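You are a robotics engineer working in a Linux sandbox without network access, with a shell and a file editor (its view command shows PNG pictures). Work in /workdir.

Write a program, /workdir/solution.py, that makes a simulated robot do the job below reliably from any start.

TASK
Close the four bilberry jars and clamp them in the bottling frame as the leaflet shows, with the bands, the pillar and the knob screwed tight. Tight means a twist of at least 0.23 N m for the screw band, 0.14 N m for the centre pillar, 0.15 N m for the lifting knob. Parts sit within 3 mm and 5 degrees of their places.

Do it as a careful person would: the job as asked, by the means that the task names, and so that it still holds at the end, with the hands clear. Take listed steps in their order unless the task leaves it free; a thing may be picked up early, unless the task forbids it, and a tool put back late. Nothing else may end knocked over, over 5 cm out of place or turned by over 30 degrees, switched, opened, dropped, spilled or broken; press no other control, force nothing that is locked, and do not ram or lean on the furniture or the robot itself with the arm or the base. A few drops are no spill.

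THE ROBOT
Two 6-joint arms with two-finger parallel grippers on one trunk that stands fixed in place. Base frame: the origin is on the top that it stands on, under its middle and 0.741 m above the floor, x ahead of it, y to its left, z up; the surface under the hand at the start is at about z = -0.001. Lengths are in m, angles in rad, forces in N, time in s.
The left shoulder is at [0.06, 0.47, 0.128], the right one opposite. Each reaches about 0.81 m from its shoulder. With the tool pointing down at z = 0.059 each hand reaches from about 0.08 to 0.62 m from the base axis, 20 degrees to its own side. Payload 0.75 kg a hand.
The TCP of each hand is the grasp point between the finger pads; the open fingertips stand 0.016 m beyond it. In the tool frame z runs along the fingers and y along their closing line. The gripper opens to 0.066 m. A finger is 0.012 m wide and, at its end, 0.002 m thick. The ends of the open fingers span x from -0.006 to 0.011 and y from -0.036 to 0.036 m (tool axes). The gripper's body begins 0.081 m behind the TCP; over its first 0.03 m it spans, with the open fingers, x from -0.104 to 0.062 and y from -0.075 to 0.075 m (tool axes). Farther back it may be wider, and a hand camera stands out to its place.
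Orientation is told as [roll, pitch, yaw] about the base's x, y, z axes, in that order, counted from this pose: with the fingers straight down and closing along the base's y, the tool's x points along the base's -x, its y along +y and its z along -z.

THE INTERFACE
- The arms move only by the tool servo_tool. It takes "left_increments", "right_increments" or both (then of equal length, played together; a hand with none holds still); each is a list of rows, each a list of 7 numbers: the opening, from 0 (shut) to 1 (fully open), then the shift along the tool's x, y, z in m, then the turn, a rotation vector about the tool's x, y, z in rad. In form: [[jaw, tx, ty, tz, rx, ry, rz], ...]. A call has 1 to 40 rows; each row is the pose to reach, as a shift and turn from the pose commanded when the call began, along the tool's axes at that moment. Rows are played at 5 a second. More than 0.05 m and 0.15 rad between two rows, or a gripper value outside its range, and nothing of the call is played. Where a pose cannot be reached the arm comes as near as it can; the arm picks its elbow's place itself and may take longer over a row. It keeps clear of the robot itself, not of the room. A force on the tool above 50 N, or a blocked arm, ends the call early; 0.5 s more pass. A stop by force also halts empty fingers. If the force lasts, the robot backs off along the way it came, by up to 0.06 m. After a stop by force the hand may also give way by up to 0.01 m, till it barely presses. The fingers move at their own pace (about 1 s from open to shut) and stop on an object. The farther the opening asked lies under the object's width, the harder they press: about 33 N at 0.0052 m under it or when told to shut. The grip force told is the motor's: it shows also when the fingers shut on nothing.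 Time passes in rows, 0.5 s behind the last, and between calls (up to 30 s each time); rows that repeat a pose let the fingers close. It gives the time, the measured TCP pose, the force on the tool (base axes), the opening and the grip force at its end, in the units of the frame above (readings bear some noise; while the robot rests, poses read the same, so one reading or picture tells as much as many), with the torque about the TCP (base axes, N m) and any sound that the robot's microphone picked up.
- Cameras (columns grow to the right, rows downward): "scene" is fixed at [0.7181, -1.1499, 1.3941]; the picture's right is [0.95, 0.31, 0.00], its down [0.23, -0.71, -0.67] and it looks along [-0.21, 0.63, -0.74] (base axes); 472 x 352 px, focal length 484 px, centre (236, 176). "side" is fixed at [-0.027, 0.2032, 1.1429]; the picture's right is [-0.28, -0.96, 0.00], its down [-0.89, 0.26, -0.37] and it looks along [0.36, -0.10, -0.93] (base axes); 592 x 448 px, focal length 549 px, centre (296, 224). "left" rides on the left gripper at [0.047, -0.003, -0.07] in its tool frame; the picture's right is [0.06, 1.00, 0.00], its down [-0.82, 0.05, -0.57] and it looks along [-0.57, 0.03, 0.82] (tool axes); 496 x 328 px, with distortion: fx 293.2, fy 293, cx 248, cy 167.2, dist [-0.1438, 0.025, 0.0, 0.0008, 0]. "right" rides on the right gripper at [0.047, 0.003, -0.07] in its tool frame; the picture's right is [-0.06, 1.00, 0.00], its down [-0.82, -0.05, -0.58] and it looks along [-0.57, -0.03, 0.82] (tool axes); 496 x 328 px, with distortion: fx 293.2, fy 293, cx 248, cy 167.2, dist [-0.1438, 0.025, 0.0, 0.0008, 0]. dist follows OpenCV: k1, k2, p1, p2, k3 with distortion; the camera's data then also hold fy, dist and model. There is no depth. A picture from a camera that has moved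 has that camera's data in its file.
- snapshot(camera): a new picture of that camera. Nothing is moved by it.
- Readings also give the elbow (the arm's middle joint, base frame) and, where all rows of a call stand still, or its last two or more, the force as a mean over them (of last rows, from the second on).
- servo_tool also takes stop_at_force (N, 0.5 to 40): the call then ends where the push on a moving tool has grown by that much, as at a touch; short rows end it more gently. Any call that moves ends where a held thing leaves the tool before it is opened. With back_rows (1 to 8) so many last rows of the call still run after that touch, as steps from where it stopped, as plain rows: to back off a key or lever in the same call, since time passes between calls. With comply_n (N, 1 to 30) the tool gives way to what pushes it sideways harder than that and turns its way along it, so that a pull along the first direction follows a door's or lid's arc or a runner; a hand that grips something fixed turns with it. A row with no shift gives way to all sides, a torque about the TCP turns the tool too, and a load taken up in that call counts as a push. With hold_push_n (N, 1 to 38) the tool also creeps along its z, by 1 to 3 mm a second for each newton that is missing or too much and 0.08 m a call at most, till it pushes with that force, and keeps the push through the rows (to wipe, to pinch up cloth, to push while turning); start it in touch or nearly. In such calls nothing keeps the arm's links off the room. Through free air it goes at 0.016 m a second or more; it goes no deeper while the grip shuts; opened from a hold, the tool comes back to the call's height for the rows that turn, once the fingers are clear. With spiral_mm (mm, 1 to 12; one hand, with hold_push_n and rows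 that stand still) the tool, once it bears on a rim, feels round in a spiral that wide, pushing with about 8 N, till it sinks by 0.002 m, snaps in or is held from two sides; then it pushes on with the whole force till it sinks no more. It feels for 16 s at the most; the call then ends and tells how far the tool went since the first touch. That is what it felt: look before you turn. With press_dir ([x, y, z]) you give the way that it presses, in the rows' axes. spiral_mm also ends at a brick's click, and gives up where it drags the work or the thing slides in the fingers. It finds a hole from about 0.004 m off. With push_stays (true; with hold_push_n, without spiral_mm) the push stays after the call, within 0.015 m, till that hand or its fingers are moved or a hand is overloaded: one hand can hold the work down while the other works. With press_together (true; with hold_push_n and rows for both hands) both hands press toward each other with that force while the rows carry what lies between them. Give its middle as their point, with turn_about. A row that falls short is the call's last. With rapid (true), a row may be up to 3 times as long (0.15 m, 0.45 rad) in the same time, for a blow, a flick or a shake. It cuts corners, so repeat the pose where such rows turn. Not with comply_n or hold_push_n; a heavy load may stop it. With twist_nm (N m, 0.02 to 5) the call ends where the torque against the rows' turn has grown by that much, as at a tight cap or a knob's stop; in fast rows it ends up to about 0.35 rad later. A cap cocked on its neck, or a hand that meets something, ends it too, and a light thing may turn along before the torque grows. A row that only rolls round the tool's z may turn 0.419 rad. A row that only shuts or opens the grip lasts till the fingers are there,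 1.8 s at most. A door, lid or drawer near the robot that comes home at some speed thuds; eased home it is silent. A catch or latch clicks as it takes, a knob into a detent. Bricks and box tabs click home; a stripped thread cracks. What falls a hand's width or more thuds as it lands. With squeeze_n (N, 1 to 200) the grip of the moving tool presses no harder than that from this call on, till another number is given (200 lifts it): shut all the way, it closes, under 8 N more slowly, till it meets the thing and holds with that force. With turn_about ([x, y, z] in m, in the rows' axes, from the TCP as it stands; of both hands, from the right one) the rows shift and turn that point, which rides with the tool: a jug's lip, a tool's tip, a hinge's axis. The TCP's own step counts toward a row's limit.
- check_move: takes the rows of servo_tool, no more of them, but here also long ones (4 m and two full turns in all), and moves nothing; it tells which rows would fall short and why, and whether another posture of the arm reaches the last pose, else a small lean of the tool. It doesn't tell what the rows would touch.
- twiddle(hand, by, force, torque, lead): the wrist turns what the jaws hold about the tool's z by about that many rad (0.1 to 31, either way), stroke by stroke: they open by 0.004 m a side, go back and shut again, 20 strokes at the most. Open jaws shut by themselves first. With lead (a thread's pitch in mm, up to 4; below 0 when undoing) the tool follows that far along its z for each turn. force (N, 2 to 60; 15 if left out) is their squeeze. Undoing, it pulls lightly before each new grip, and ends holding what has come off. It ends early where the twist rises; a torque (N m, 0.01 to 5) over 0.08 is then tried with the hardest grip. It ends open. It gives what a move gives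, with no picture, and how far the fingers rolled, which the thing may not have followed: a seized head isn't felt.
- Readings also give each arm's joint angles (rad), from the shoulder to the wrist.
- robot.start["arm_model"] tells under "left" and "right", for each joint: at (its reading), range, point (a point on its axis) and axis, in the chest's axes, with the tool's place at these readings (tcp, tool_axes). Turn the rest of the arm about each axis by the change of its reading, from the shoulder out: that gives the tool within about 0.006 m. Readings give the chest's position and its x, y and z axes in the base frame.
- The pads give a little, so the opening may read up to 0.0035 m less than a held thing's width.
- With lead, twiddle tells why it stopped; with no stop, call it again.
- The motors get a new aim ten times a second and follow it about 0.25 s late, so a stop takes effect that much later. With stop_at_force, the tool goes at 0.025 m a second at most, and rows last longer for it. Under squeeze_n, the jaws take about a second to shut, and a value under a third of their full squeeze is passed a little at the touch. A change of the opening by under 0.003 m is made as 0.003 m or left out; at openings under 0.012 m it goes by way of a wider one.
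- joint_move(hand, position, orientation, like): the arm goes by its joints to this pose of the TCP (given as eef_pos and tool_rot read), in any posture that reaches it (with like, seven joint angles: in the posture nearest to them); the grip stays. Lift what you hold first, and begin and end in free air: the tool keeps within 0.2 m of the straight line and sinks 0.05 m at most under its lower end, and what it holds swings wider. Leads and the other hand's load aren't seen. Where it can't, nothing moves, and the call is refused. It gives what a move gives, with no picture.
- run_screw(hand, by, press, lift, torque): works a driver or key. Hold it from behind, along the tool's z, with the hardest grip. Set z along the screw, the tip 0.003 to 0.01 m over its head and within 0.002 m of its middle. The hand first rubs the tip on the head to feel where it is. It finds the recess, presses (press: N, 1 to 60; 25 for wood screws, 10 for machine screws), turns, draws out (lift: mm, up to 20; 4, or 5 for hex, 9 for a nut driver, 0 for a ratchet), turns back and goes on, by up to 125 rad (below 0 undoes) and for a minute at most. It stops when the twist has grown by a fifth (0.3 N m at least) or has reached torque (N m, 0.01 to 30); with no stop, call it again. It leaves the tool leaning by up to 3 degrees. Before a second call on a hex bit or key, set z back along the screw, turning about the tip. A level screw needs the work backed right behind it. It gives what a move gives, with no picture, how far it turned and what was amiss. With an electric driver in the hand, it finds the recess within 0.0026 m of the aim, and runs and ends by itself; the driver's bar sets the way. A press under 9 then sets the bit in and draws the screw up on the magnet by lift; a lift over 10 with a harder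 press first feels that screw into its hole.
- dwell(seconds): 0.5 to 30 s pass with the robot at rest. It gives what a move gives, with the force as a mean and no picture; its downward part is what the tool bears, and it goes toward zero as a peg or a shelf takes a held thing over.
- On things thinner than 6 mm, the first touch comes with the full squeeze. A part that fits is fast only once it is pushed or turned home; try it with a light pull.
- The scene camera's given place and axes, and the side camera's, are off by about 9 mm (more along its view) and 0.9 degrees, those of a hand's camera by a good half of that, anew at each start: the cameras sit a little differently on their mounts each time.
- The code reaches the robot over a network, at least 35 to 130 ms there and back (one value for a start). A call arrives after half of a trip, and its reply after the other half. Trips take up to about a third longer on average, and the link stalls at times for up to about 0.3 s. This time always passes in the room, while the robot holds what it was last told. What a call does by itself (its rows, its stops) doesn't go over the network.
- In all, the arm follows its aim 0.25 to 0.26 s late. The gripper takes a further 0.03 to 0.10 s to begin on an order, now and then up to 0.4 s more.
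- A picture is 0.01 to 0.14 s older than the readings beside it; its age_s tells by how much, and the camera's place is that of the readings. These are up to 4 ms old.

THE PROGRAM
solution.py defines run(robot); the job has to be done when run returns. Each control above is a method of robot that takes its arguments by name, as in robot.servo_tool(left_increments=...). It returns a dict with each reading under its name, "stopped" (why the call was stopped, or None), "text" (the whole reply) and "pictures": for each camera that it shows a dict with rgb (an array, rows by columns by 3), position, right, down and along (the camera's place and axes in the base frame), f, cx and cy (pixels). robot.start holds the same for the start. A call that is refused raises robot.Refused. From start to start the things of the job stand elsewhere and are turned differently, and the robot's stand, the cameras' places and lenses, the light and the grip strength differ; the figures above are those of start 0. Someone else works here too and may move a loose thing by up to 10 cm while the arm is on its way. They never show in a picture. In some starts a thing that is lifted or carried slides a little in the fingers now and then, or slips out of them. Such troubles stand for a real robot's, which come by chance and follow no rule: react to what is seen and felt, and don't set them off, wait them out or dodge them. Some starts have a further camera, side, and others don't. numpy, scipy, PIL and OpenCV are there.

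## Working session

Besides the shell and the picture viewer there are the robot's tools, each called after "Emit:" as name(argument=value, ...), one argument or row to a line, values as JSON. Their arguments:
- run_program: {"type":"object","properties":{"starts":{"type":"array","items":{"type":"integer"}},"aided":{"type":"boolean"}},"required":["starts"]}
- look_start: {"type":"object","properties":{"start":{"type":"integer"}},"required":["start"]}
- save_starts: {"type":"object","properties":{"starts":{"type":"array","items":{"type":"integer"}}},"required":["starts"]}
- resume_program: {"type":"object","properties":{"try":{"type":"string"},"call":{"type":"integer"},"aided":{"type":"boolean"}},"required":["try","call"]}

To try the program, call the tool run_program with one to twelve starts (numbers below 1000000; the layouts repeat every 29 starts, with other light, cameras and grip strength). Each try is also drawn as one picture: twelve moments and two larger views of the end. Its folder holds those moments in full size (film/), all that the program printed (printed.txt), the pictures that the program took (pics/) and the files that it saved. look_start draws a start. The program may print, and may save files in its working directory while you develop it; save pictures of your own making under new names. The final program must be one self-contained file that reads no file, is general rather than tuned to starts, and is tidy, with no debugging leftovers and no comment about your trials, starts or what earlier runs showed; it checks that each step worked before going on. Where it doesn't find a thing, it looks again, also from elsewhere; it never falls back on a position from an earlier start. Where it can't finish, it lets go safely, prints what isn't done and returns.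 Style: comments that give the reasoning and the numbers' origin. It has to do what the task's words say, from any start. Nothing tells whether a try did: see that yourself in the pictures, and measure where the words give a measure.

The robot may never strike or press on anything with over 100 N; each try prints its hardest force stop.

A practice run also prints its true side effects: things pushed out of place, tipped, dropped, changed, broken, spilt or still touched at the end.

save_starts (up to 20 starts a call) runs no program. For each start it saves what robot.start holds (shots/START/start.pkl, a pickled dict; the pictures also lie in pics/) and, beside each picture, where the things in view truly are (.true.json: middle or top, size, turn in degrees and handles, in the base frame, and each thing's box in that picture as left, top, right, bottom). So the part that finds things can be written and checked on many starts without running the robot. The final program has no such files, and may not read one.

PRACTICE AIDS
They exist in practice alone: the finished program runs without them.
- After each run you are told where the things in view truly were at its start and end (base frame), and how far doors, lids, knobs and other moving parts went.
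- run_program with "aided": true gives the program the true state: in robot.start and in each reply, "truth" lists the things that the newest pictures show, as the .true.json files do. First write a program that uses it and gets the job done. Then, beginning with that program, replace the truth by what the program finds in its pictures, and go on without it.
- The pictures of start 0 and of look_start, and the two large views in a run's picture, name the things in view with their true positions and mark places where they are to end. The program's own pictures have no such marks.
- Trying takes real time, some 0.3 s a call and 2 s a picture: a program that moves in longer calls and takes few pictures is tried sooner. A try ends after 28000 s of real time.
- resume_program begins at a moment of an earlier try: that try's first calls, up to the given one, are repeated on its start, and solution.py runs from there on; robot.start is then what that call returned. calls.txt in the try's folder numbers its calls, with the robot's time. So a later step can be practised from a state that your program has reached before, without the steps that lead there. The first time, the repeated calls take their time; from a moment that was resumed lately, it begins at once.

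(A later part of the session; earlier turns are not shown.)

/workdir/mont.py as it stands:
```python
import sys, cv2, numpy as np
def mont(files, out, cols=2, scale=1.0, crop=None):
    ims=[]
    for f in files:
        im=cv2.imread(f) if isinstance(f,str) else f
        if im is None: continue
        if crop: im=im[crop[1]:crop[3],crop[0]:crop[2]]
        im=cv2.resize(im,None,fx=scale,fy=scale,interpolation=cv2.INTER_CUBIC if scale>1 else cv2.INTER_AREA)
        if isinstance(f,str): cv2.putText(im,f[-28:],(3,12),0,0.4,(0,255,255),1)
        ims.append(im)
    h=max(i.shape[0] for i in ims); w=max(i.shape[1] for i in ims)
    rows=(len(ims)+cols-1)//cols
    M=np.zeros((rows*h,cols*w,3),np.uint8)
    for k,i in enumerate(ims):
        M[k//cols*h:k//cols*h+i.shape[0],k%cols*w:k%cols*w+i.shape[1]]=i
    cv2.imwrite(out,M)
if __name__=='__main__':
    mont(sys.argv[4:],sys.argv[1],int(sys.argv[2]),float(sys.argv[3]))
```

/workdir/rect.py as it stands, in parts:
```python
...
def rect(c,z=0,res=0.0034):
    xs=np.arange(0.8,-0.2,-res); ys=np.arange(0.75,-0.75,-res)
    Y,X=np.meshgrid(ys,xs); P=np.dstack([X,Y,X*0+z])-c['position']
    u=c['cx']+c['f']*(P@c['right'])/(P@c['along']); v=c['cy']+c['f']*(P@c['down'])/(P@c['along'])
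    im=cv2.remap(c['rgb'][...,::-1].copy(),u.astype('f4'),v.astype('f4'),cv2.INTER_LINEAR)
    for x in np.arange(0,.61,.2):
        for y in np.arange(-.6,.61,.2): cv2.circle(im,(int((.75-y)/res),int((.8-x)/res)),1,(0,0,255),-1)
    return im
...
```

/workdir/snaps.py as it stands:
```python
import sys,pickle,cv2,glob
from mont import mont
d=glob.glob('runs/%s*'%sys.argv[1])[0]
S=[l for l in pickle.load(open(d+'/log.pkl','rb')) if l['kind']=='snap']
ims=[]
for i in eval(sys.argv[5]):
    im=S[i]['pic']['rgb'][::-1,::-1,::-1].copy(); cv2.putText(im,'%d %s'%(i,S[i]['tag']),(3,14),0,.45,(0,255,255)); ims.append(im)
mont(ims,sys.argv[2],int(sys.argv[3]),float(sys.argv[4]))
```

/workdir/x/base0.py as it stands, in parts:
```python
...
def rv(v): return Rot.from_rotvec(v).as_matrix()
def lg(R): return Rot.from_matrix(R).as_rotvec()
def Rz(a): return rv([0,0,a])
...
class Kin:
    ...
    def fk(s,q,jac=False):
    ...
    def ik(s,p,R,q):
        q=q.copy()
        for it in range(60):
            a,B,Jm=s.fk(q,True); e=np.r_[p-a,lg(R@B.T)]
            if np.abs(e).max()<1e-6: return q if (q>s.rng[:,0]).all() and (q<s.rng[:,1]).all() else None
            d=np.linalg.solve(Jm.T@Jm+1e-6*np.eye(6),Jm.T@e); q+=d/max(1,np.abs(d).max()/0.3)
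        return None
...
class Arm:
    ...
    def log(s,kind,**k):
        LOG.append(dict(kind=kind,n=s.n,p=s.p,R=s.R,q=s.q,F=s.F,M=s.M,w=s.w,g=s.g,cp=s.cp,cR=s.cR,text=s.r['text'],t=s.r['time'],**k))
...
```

View /workdir/tmp/a.png

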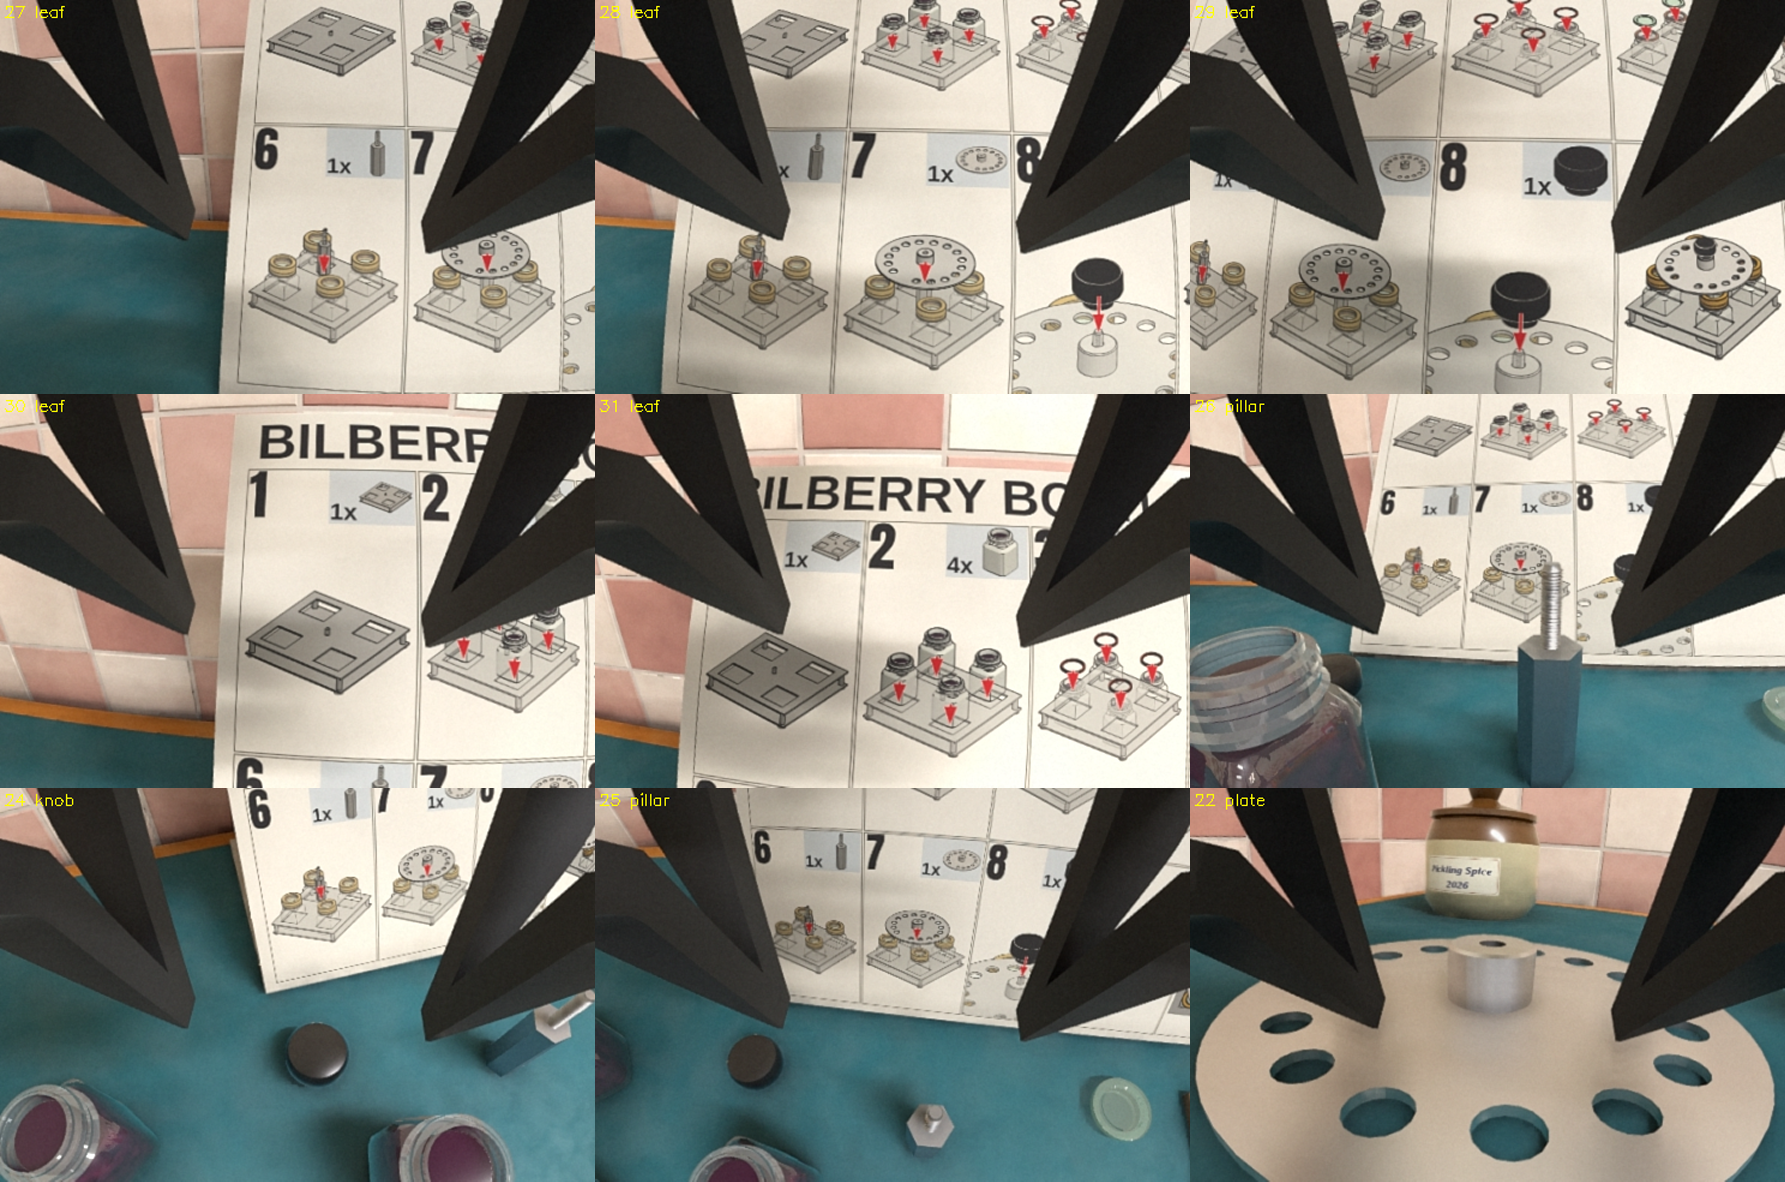

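View /workdir/tmp/b.png

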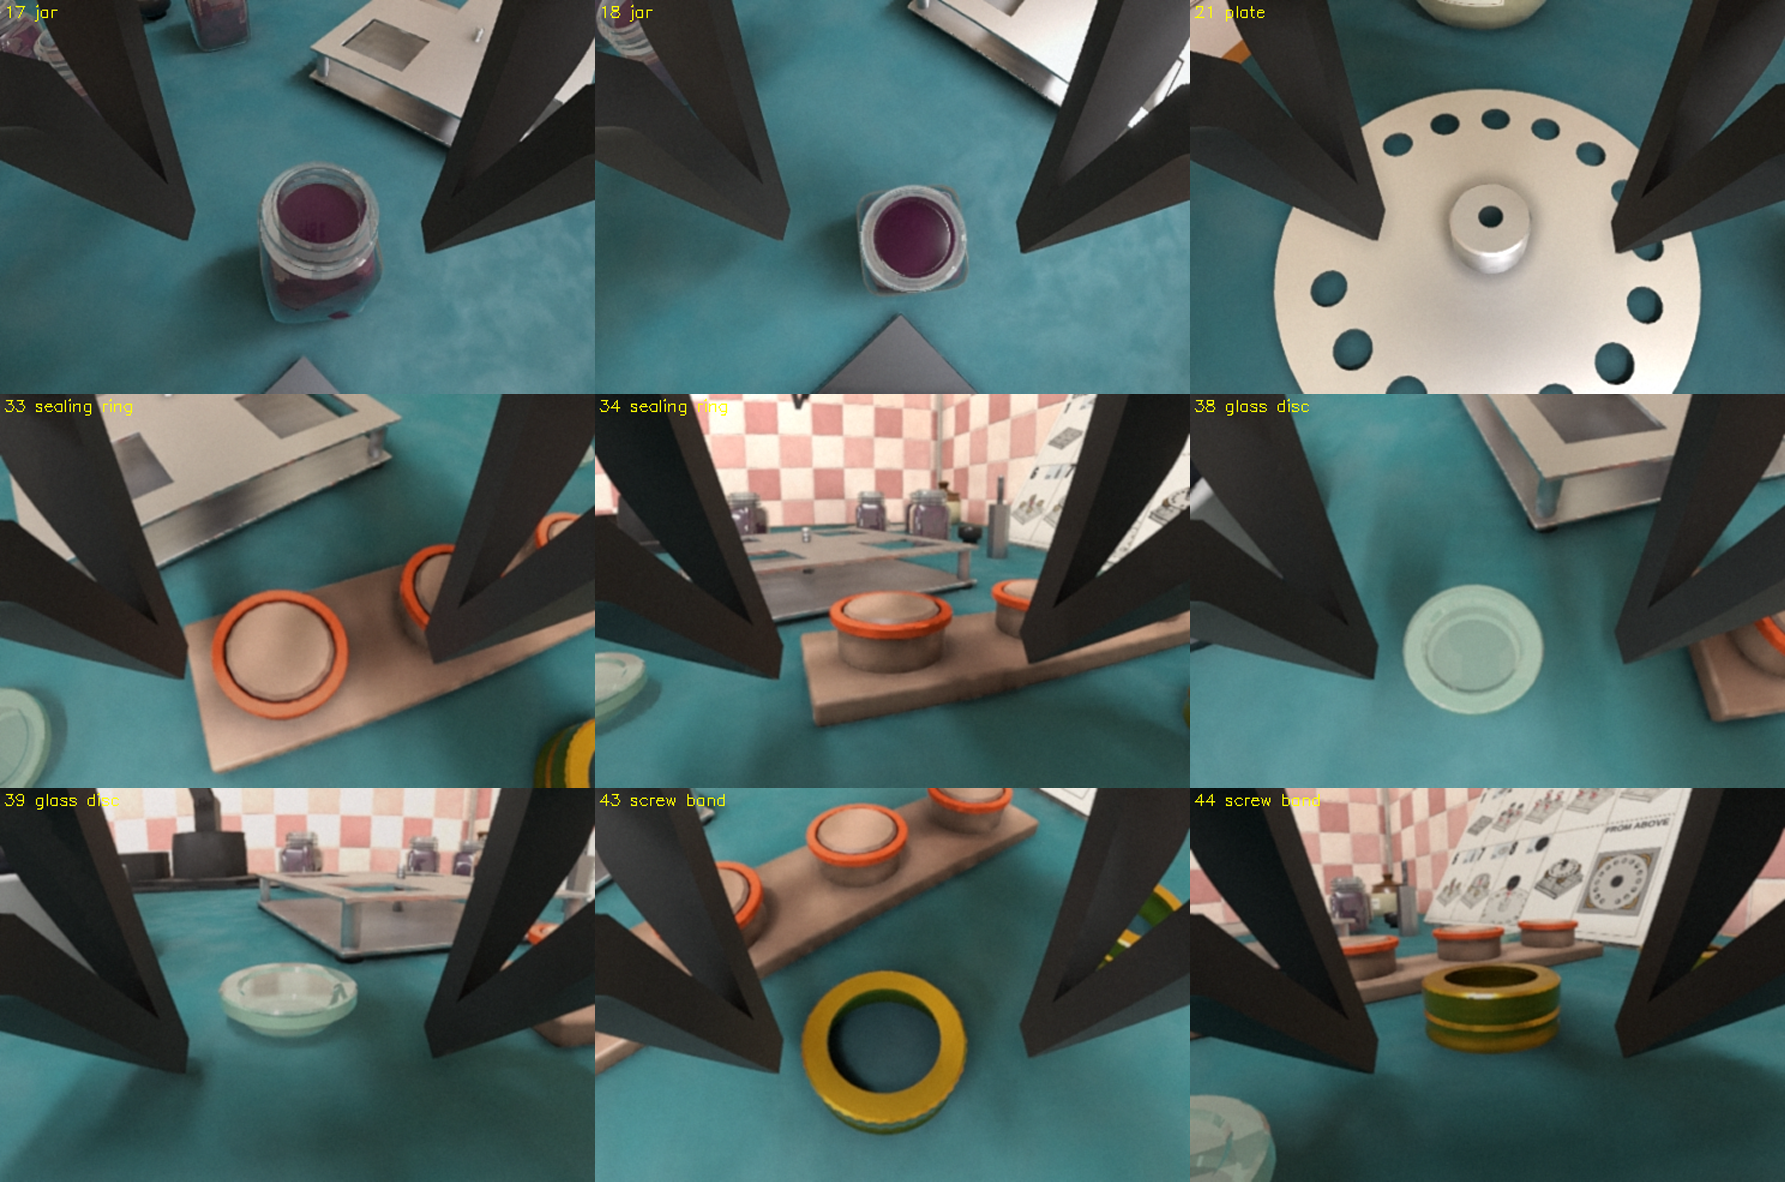

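```bash
cd /workdir; python3 snaps.py 004 tmp/a.png 4 0.9 "[0,1,2,3,4,5,6,7,8,9,10,11,12,15,47,50]"; grep -c . runs/004_start1/printed.txt; grep -n STOP runs/004_start1/printed.txt | cut -c1-50
```

```text
58
46:STOP stopped in row 3 (right hand): the force o
52:STOP stopped in row 5 (right hand): the force o
```

View /workdir/tmp/a.png

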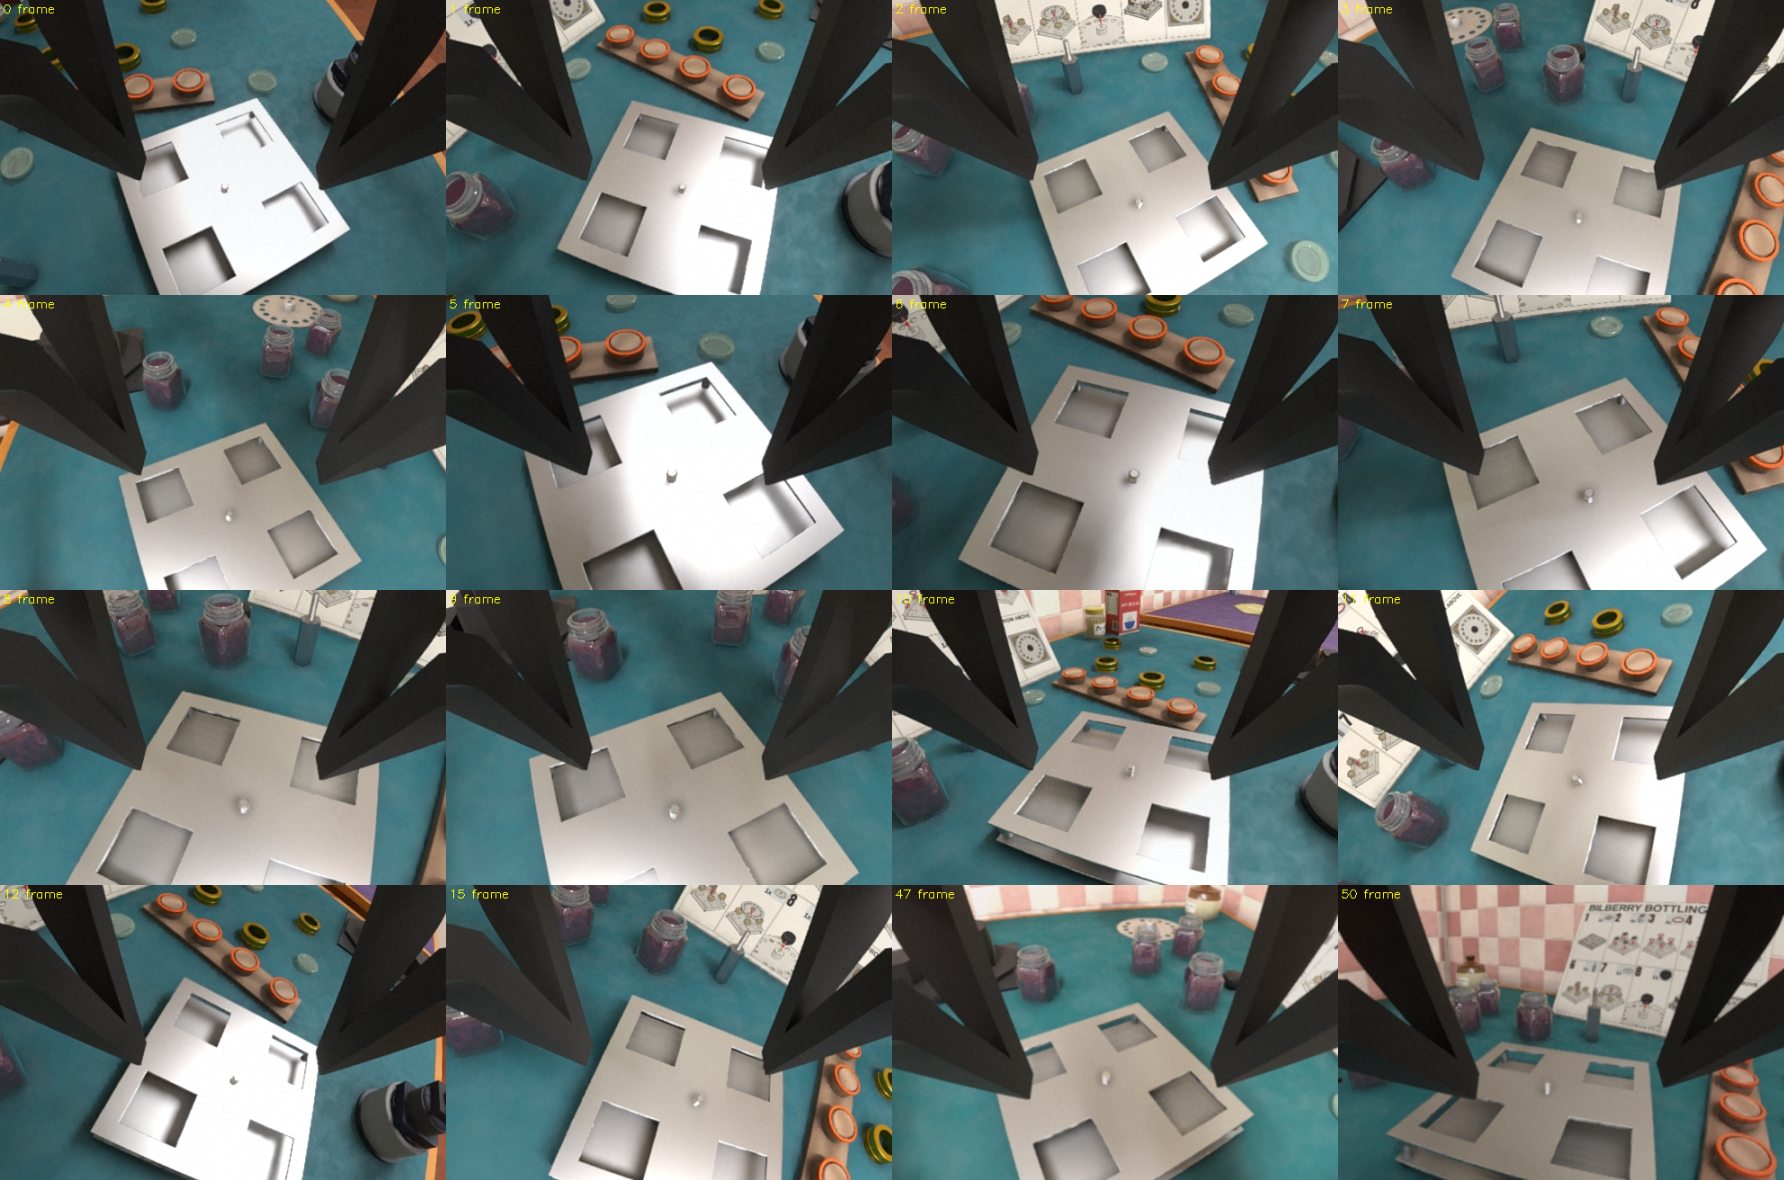

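```bash
cd /workdir; cat > t1.py <<'E'
import pickle,cv2,numpy as np
from mont import mont
S=[l for l in pickle.load(open('runs/004_start1/log.pkl','rb')) if l['kind']=='snap']
ims=[]
P=[S[i]['pic']['rgb'] for i in (16,18,19,37,41,46)]+[pickle.load(open(f'shots/{s}/start.pkl','rb'))['pictures']['right']['rgb'] for s in (2,6,7)]
for rgb in P:
    g=np.log(rgb.astype('f4').sum(2)+20)
    h=cv2.GaussianBlur(g,(0,0),1.2)-cv2.GaussianBlur(g,(0,0),5)
    ims.append(np.dstack([np.clip(128+h*3000,0,255).astype('u1')]*3))
mont(ims,'tmp/a.png',3,0.9)
E
python3 t1.py
```

```text
(no output)
```

View /workdir/tmp/a.png

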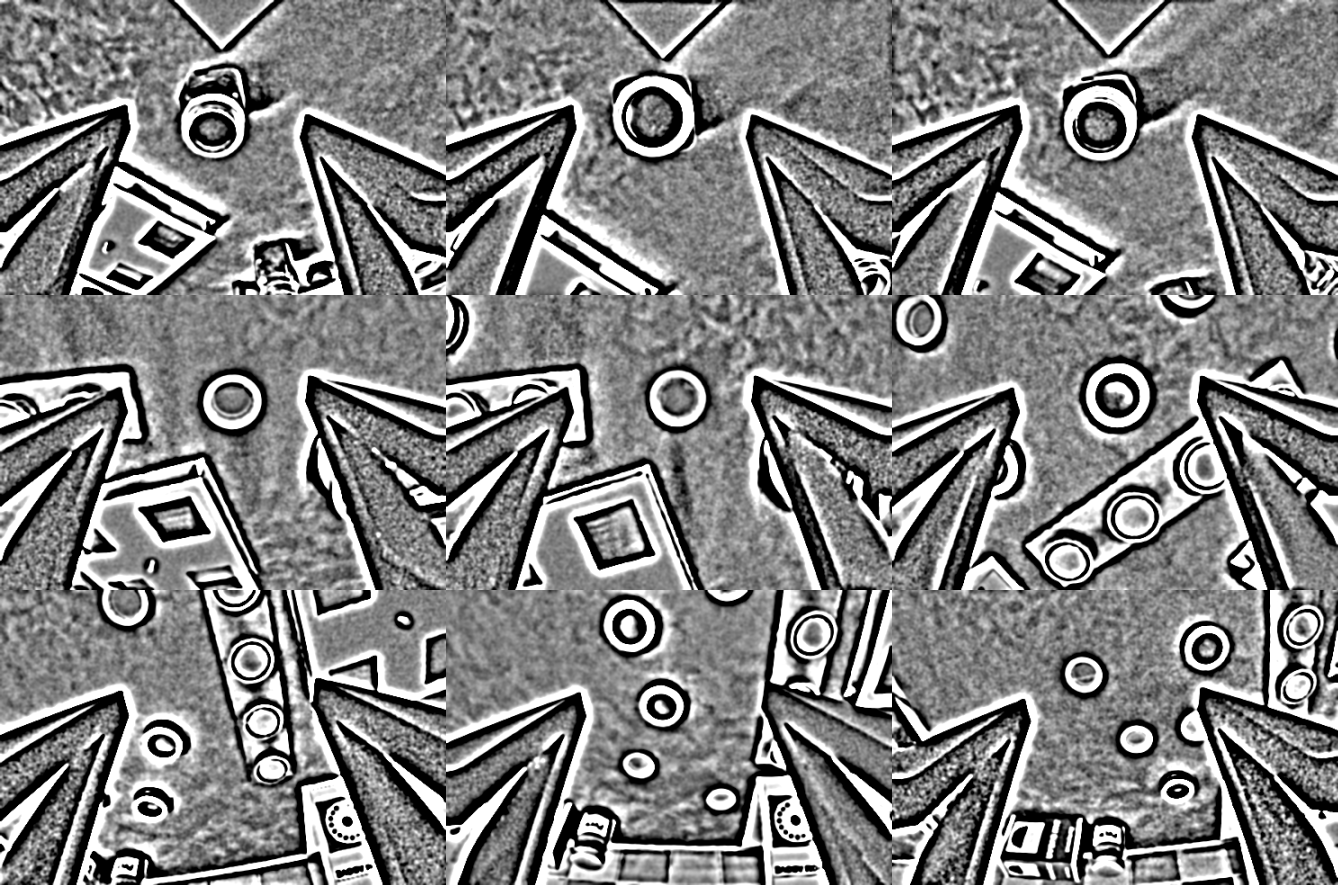

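```bash
cd /workdir; cat > x/vis0.py <<'E'
import sys; sys.path.insert(0,'/workdir/x'); sys.path.insert(0,'/workdir')
from base0 import *
from mont import mont
from scipy.optimize import least_squares
def proj(c,Rc,pc,X):
    Y=(X-pc)@Rc; x=Y[...,0]/Y[...,2]; y=Y[...,1]/Y[...,2]; r2=x*x+y*y
    k1,k2,p1,p2,k3=c['dist']; g=1+k1*r2+k2*r2*r2
    return np.stack([c['cx']+c['f']*(x*g+2*p1*x*y+p2*(r2+2*x*x))-0.5,c['cy']+c['fy']*(y*g+p1*(r2+2*y*y)+2*p2*x*y)-0.5],-1)
def ray(c,uv):
    K=np.array([[c['f'],0,c['cx']-.5],[0,c['fy'],c['cy']-.5],[0,0,1]])
    x=cv2.undistortPointsIter(np.array(uv,float).reshape(-1,1,2),K,np.array(c['dist']),None,None,(3,30,1e-9)).reshape(-1,2)
    return np.c_[x,np.ones(len(x))]
def cam(c): return np.c_[c['right'],c['down'],c['along']],np.array(c['position'])
def samp(im,uv): return cv2.remap(im,uv[...,0].astype('f4'),uv[...,1].astype('f4'),cv2.INTER_CUBIC,borderMode=cv2.BORDER_REPLICATE)
def edges(im,uv,n,w):
    s=np.arange(-w-1,w+1.01,0.5); t=n[:,::-1]*[1,-1]
    P=sum(samp(im,uv[:,None]+n[:,None]*s[None,:,None]+k*t[:,None]) for k in(-1,0,1))/3
    if P.ndim==2:P=P[...,None]
    G=np.linalg.norm(P[:,2:]-P[:,:-2],axis=2); s=s[1:-1]
    pk=(G[:,1:-1]>=G[:,:-2])&(G[:,1:-1]>=G[:,2:])
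    sc=np.sqrt(G[:,1:-1])*pk*np.exp(-.5*(s[1:-1]/w)**2)
    k=sc.argmax(1)+1; i=np.arange(len(k)); a,b,c=G[i,k-1],G[i,k],G[i,k+1]
    d=s[k]+0.25*(a-c)/np.minimum(a-2*b+c,-1e-6)
    return d,b*(sc.max(1)>0)
def square(cx,cy,h,z,n):
    t=((np.arange(n)+.5)/n*2-1)*0.92; P=[];N=[]
    for a in range(4):
        nx,ny=np.cos(a*np.pi/2),np.sin(a*np.pi/2)
        P.append(np.c_[cx+h*nx-h*ny*t,cy+h*ny+h*nx*t,t*0+z]); N.append(np.tile([-ny,nx,0],(n,1)))
    return np.vstack(P),np.vstack(N)
def framepts(a=0.052,h=0.027):
    L=[square(0,0,.1,0,30)]+[square(i*a,j*a,h,0,8) for i in(-1,1) for j in(-1,1)]
    return np.vstack([l[0] for l in L]),np.vstack([l[1] for l in L])
def fmask(pics):
    m=np.percentile([p['rgb'].max(2) for p in pics],70,axis=0)<70
    return cv2.dilate(m.astype('u1'),np.ones((9,9)))>0
def vis(uv,fm):
    ok=(uv[:,0]>3)&(uv[:,0]<492)&(uv[:,1]>3)&(uv[:,1]<324); u=np.clip(uv.round().astype(int),0,[495,327])
    return ok&~fm[u[:,1],u[:,0]]
def fitcam(c,Rc,pc,X,T,fm,ws=(12,8,5,3,2,2)):
    im=cv2.GaussianBlur(c['rgb'].astype('f4'),(0,0),0.6)
    for w in ws:
        uv=proj(c,Rc,pc,X); t=proj(c,Rc,pc,X+T*1e-4)-uv; t/=np.linalg.norm(t,axis=1)[:,None]; n=t[:,::-1]*[1,-1]
        d,g=edges(im,uv,n,w); m=uv+n*d[:,None]; ok=vis(uv,fm)&vis(m,fm)&(g>6)
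        f=least_squares(lambda x:((proj(c,rv(x[3:])@Rc,pc+x[:3],X[ok])-m[ok])*n[ok]).sum(1),np.zeros(6),loss='cauchy',f_scale=w/5)
        Rc,pc=rv(f.x[3:])@Rc,pc+f.x[:3]
    return Rc,pc,ok,m,n,f.fun
E
cat > t2.py <<'E'
from x.vis0 import *
S=[l for l in pickle.load(open('runs/004_start1/log.pkl','rb')) if l['kind']=='snap']
FM={n:fmask([s['pic'] for s in S if s['n']==n]) for n in('left','right')}
c0=np.array([0.236,0.095,0.029]); Rf=Rz(np.radians(-171))
out=[];ims=[]
a,h=0.052,0.027
for s in S:
    if s['tag']!='frame': continue
    c=s['pic']; Rc,pc=cam(c); P,T=framepts(a,h); X=P@Rf.T+c0; T=T@Rf.T; fm=FM[s['n']]
    E=cv2.Canny(cv2.GaussianBlur(c['rgb'],(0,0),1),30,60); E[fm]=0; D=np.minimum(cv2.distanceTransform(255-E,cv2.DIST_L2,3),8); D[fm]=4
    best=(1e9,)
    for rz in np.arange(-.1,.11,.025):
      for rx in np.arange(-.12,.12,.012):
        for ry in np.arange(-.12,.12,.012):
            R=Rc@rv([rx,ry,rz]); u=proj(c,R,pc,X[::2]); v=cv2.remap(D,u[None,:,0].astype('f4'),u[None,:,1].astype('f4'),1,borderValue=4).mean()
            if v<best[0]: best=(v,R)
    R,p,ok,m,n,r=fitcam(c,best[1],pc,X,T,fm)
    def res(x):
        X=framepts(x[6],x[7])[0]@Rf.T+c0
        return ((proj(c,rv(x[3:6])@R,p+x[:3],X[ok])-m[ok])*n[ok]).sum(1)
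    f=least_squares(res,np.r_[np.zeros(6),a,h],loss='cauchy',f_scale=.4)
    print(s['n'],ok.sum(),'%.2f %.2f'%(np.median(abs(r)),np.median(abs(f.fun))),f.x[6:]*1e3,np.round(s['R'].T@(p-pc)*1e3,1),np.round(np.degrees(s['R'].T@lg(R@Rc.T)),2),s['q'])
    a,h=f.x[6:]
    im=c['rgb'][...,::-1].copy()
    for u in proj(c,R,p,X)[ok]: cv2.circle(im,tuple(u.round().astype(int)),1,(0,0,255),-1)
    ims.append(im); out.append((s,R,p))
mont(ims,'tmp/a.png',5,.6)
E
python3 t2.py
```

```text
left 128 0.08 0.08 [30.0371 50.6649] [ 9.2  6.7 -1.1] [1.92 2.34 0.9 ] [ 1.026  0.082  1.484 -0.003  1.595 -0.901]
left 113 0.07 0.09 [54.4461 27.5847] [ 4.7  9.7 -1.2] [-0.33  3.16  0.94] [ 1.136  0.016  1.564 -0.003  1.581  0.002]
left 175 0.29 0.15 [55.7578 27.0385] [-3.1 13.1  0.1] [-1.73  2.16  1.32] [ 1.239  0.044  1.504 -0.005  1.587  0.906]
left 186 0.15 0.12 [55.9053 26.6612] [-3.7  2.3  2. ] [-2.89 -0.37  0.93] [ 1.267  0.192  1.309 -0.005  1.632  1.731]
left 192 0.10 0.10 [55.9081 26.5861] [-2.2 -2.9  2.8] [-1.59 -1.85  0.97] [ 1.222  0.344  1.086 -0.005  1.705  2.48 ]
left 154 0.17 0.13 [56.0522 26.8421] [10.6  8.2 -0.5] [2.03 2.37 0.94] [ 1.087  0.164  1.634 -0.007  1.363 -0.843]
left 164 0.10 0.10 [55.9851 26.7844] [ 5.  10.8 -1.5] [-0.23  3.17  0.91] [ 1.136  0.134  1.674 -0.007  1.356  0.005]
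left 168 0.11 0.12 [56.0607 26.7105] [-1.5 10.1 -0.2] [-2.15  2.07  0.99] [ 1.183  0.133  1.648 -0.005  1.361  0.855]
left 153 0.16 0.16 [55.8367 26.5073] [-4.6  3.5  1.3] [-2.75 -0.06  0.9 ] [ 1.204  0.199  1.555 -0.007  1.384  1.672]
left 151 0.12 0.12 [55.8962 26.6485] [-2.5 -2.5  3.2] [-1.62 -1.82  0.88] [ 1.178  0.262  1.463 -0.003  1.412  2.436]
left 210 0.13 0.13 [56.0304 26.6644] [ 5.4 11.3 -0.5] [-0.11  3.31  1.04] [ 1.14  -0.442  2.231 -0.01   0.965  0.019]
left 200 0.16 0.16 [55.9689 26.5429] [ 5.  12.1  2.6] [-1.21  2.84  1.01] [ 1.492  0.084  1.59  -0.333  1.588  0.375]
left 188 0.13 0.13 [55.916  26.5327] [ 5.   8.3 -4.6] [0.66 2.85 0.74] [ 0.784  0.091  1.58   0.325  1.585 -0.36 ]
left 168 0.15 0.13 [55.8872 26.7473] [-2.   5.9 -3.4] [-2.26  0.97  1.  ] [0.88  0.25  1.325 0.377 1.679 1.264]
left 191 0.13 0.11 [55.977  26.5415] [-3.9  3.6  6.5] [-2.63 -1.13  1.04] [ 1.593  0.298  1.37  -0.375  1.62   1.974]
left 180 0.15 0.16 [55.9745 26.5936] [-5.2  5.1  2.6] [-2.81  0.1   0.99] [ 1.274 -0.244  1.976 -0.035  1.073  1.653]
right 181 0.17 0.19 [55.9003 26.4292] [-4.4 -5.6 -3.2] [ 0.24  1.8  -1.93] [ 1.264  0.271  1.405 -0.002  1.185  0.005]
right 200 0.12 0.11 [55.9359 26.3853] [-4.  -5.2 -2.1] [-0.02  1.72 -2.26] [ 1.272  0.     1.986 -0.016  0.571  0.017]
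right 191 0.14 0.14 [55.8282 26.3126] [-9.8 -5.8 -1. ] [ 1.58  0.3  -1.82] [ 1.51   0.476  1.049 -0.264  1.461  1.054]
right 213 0.16 0.13 [55.8104 26.4542] [-10.8  -5.    0.4] [ 1.71 -0.49 -1.97] [ 1.703  0.38   1.466 -0.625  1.178  1.445]
```

View /workdir/tmp/a.png

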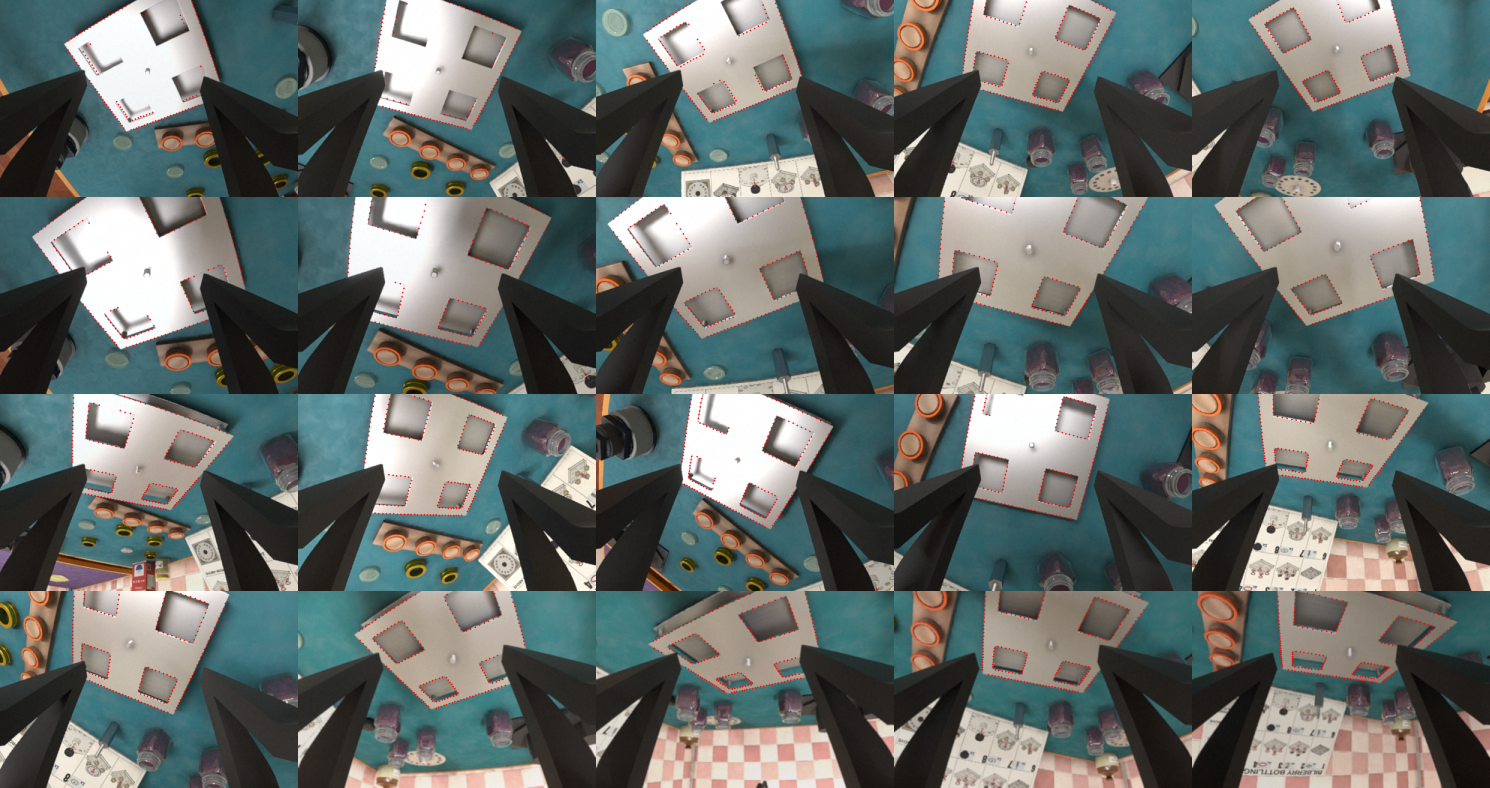

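```bash
cd /workdir; sed -i 's/^a,h=0.052,0.027/a,h=0.056,0.0266/; s/^    a,h=f.x\[6:\]//; s/^    print.*//' t2.py; echo "pickle.dump(out,open('tmp/poses.pkl','wb'))" >> t2.py; python3 t2.py; cat > t3.py <<'E'
from x.vis0 import *
np.set_printoptions(precision=2)
out=[o for o in pickle.load(open('tmp/poses.pkl','rb')) if o[0]['n']=='left']
st=pickle.load(open('shots/1/start.pkl','rb')); K=Kin(st['arm_model']['left'],np.array([0,0,.128]))
for s,R,p in out[:6]:
    a,B=K.fk(s['q']); Rc,pc=cam(s['pic']); print((a-s['p'])*1e3,lg(B@s['R'].T)*1e3,s['R'].T@(pc-s['p'])*1e3,lg(s['R'].T@Rc)*1e3)
def res(x):
    o=[]
    for s,R,p in out:
        Rc,pc=cam(s['pic']); a,B=K.fk(s['q']); a2,B2=K.fk(s['q']+x[:6]); D=B2@B.T
        p2=a2+D@(pc-a)+B2@x[6:9]; R2=D@Rc@rv(x[9:12])
        W=Rz(x[15]); c0=np.array([0.236,0.095,0.029])
        p1=W@(p-c0)+c0+x[12:15]; R1=W@R
        e=lg(R1@R2.T)
        o.append(np.r_[(p1-p2+np.cross(e,c0-p1))*1e3,e*300])
    return np.r_[np.ravel(o),x[:6]/.1,x[9:12]/.02,x[12:14]/.001,x[15]/.01]
f=least_squares(res,np.zeros(16)); print(np.degrees(f.x[:6]),f.x[6:9]*1e3,np.degrees(f.x[9:12]),f.x[12:15]*1e3)
r=f.fun[:-12].reshape(-1,6); r[:,3:]*=57.3/300
for (s,R,p),e in zip(out,r): print(e, K.fk(s['q'],True)[2].T@np.r_[s['F'],s['M']], (K.ik(s['cp'],s['cR'],s['q'])-s['q'])*1e3)
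E
python3 t3.py
```

```text
[-0.11  0.41 -0.17] [-0.6  -0.48 -1.25] [ 46.72  -2.44 -70.13] [-491.3  -462.1  1459.31]
[ 0.05 -0.05 -0.08] [-1.25 -0.65  0.83] [ 46.35  -2.43 -70.39] [-491.28 -463.27 1458.74]
[ 0.17 -0.16 -0.13] [-0.37 -0.72 -0.09] [ 46.44  -2.49 -70.27] [-489.84 -462.31 1458.37]
[-0.46 -0.21  0.39] [-0.54  0.46 -0.85] [ 46.43  -2.4  -70.51] [-490.37 -461.47 1458.92]
[-0.56 -0.27 -0.02] [-1.6  -0.48 -0.52] [ 46.42  -2.48 -70.08] [-489.48 -460.29 1458.34]
[ 0.1   0.18 -0.15] [ 0.18 -0.14  1.21] [ 46.32  -2.67 -70.4 ] [-490.1  -461.92 1458.41]
[-1.07  0.56 -0.28 -0.19  2.47 -1.21] [4.   2.31 0.8 ] [ 0.4  -0.02  0.06] [-1.27  1.98 -1.91]
[-0.37 -0.69  0.13  0.14 -0.1  -0.04] [-0.15 -0.21 -3.01 -0.09 -1.88 -0.01] [ -0.33 -21.47   7.18   2.36  -4.61  -6.13]
[-0.35 -0.42 -0.29  0.23 -0.11 -0.05] [-0.23 -0.06 -2.73 -0.08 -1.69 -0.02] [ -4.17 -19.58   5.83   3.    -4.85  -2.95]
[-0.12 -0.05 -0.3   0.01  0.01 -0.09] [-0.25  0.75  2.99 -0.12  1.58  0.04] [ -0.95  16.4  -12.67   5.63   3.35  -0.72]
[ 0.02 -0.23  0.39  0.01  0.09  0.03] [-0.28  0.89  3.09 -0.16  1.77 -0.01] [ -1.82  16.16 -14.29   5.79   6.58   1.45]
[-0.16 -0.56  1.04 -0.    0.08 -0.05] [ 0.25  1.08  3.25  0.1   2.09 -0.05] [-7.51  9.38 -4.76  5.48  1.33  1.78]
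[ 0.34 -0.26 -0.18  0.02  0.11  0.05] [ 0.21 -0.04 -2.94  0.17 -1.9   0.04] [ -6.64 -21.58   2.81   6.4   -0.1   -9.3 ]
[ 0.1  -0.15  0.05 -0.03  0.06 -0.03] [-0.06  0.02 -2.74 -0.06 -1.76 -0.01] [ -4.16 -20.96   1.94   7.02  -2.58  -5.95]
[ 0.42  0.18 -0.15 -0.07 -0.08  0.  ] [-0.15  0.95  2.5  -0.04  1.08 -0.02] [  0.36   9.31 -11.04   5.63   1.85  -4.56]
[ 0.21 -0.2   0.47 -0.04 -0.07  0.02] [-0.13  0.79  2.8   0.01  1.64 -0.02] [ -3.94  11.78 -12.41   7.82   4.14  -4.88]
[ 0.12 -0.41  0.37  0.03 -0.09  0.04] [ 0.24  0.8   3.12  0.03  1.76 -0.02] [ -2.09  14.15 -14.54   3.53   4.36   7.05]
[-0.37  0.59 -1.06  0.06  0.22 -0.05] [ 0.1  -0.18 -2.53  0.09 -1.29  0.03] [ -8.24  -8.54   2.78  10.14  -5.84 -20.09]
[ 0.8   0.55 -1.03 -0.12 -0.17 -0.02] [-0.53  0.44  2.37  0.27  1.19 -0.  ] [ -6.93  22.76 -15.91   5.69  -1.76  -6.91]
[ 0.33 -0.61  0.68  0.08 -0.16  0.13] [ 0.48  0.51  2.54 -0.29  1.36  0.04] [-5.37 15.81 -5.81  2.29  1.17 -9.98]
[-0.05 -0.52  1.22 -0.21 -0.19 -0.06] [ 0.46  0.54  2.56 -0.4   1.56 -0.01] [ 2.1  12.62 -5.34  4.84  4.43  4.89]
[ 0.43  0.21 -0.32  0.12 -0.26  0.03] [ 0.07 -1.3  -1.12 -0.2   0.04 -0.  ] [-2.63 12.35  6.47  6.6  -9.94 -2.06]
[-0.08  0.59 -1.01  0.03  0.21  0.01] [ 0.2  -0.04 -2.38  0.05 -1.37  0.02] [-1.   -8.24  2.3   8.45 -6.58 -4.2 ]
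```

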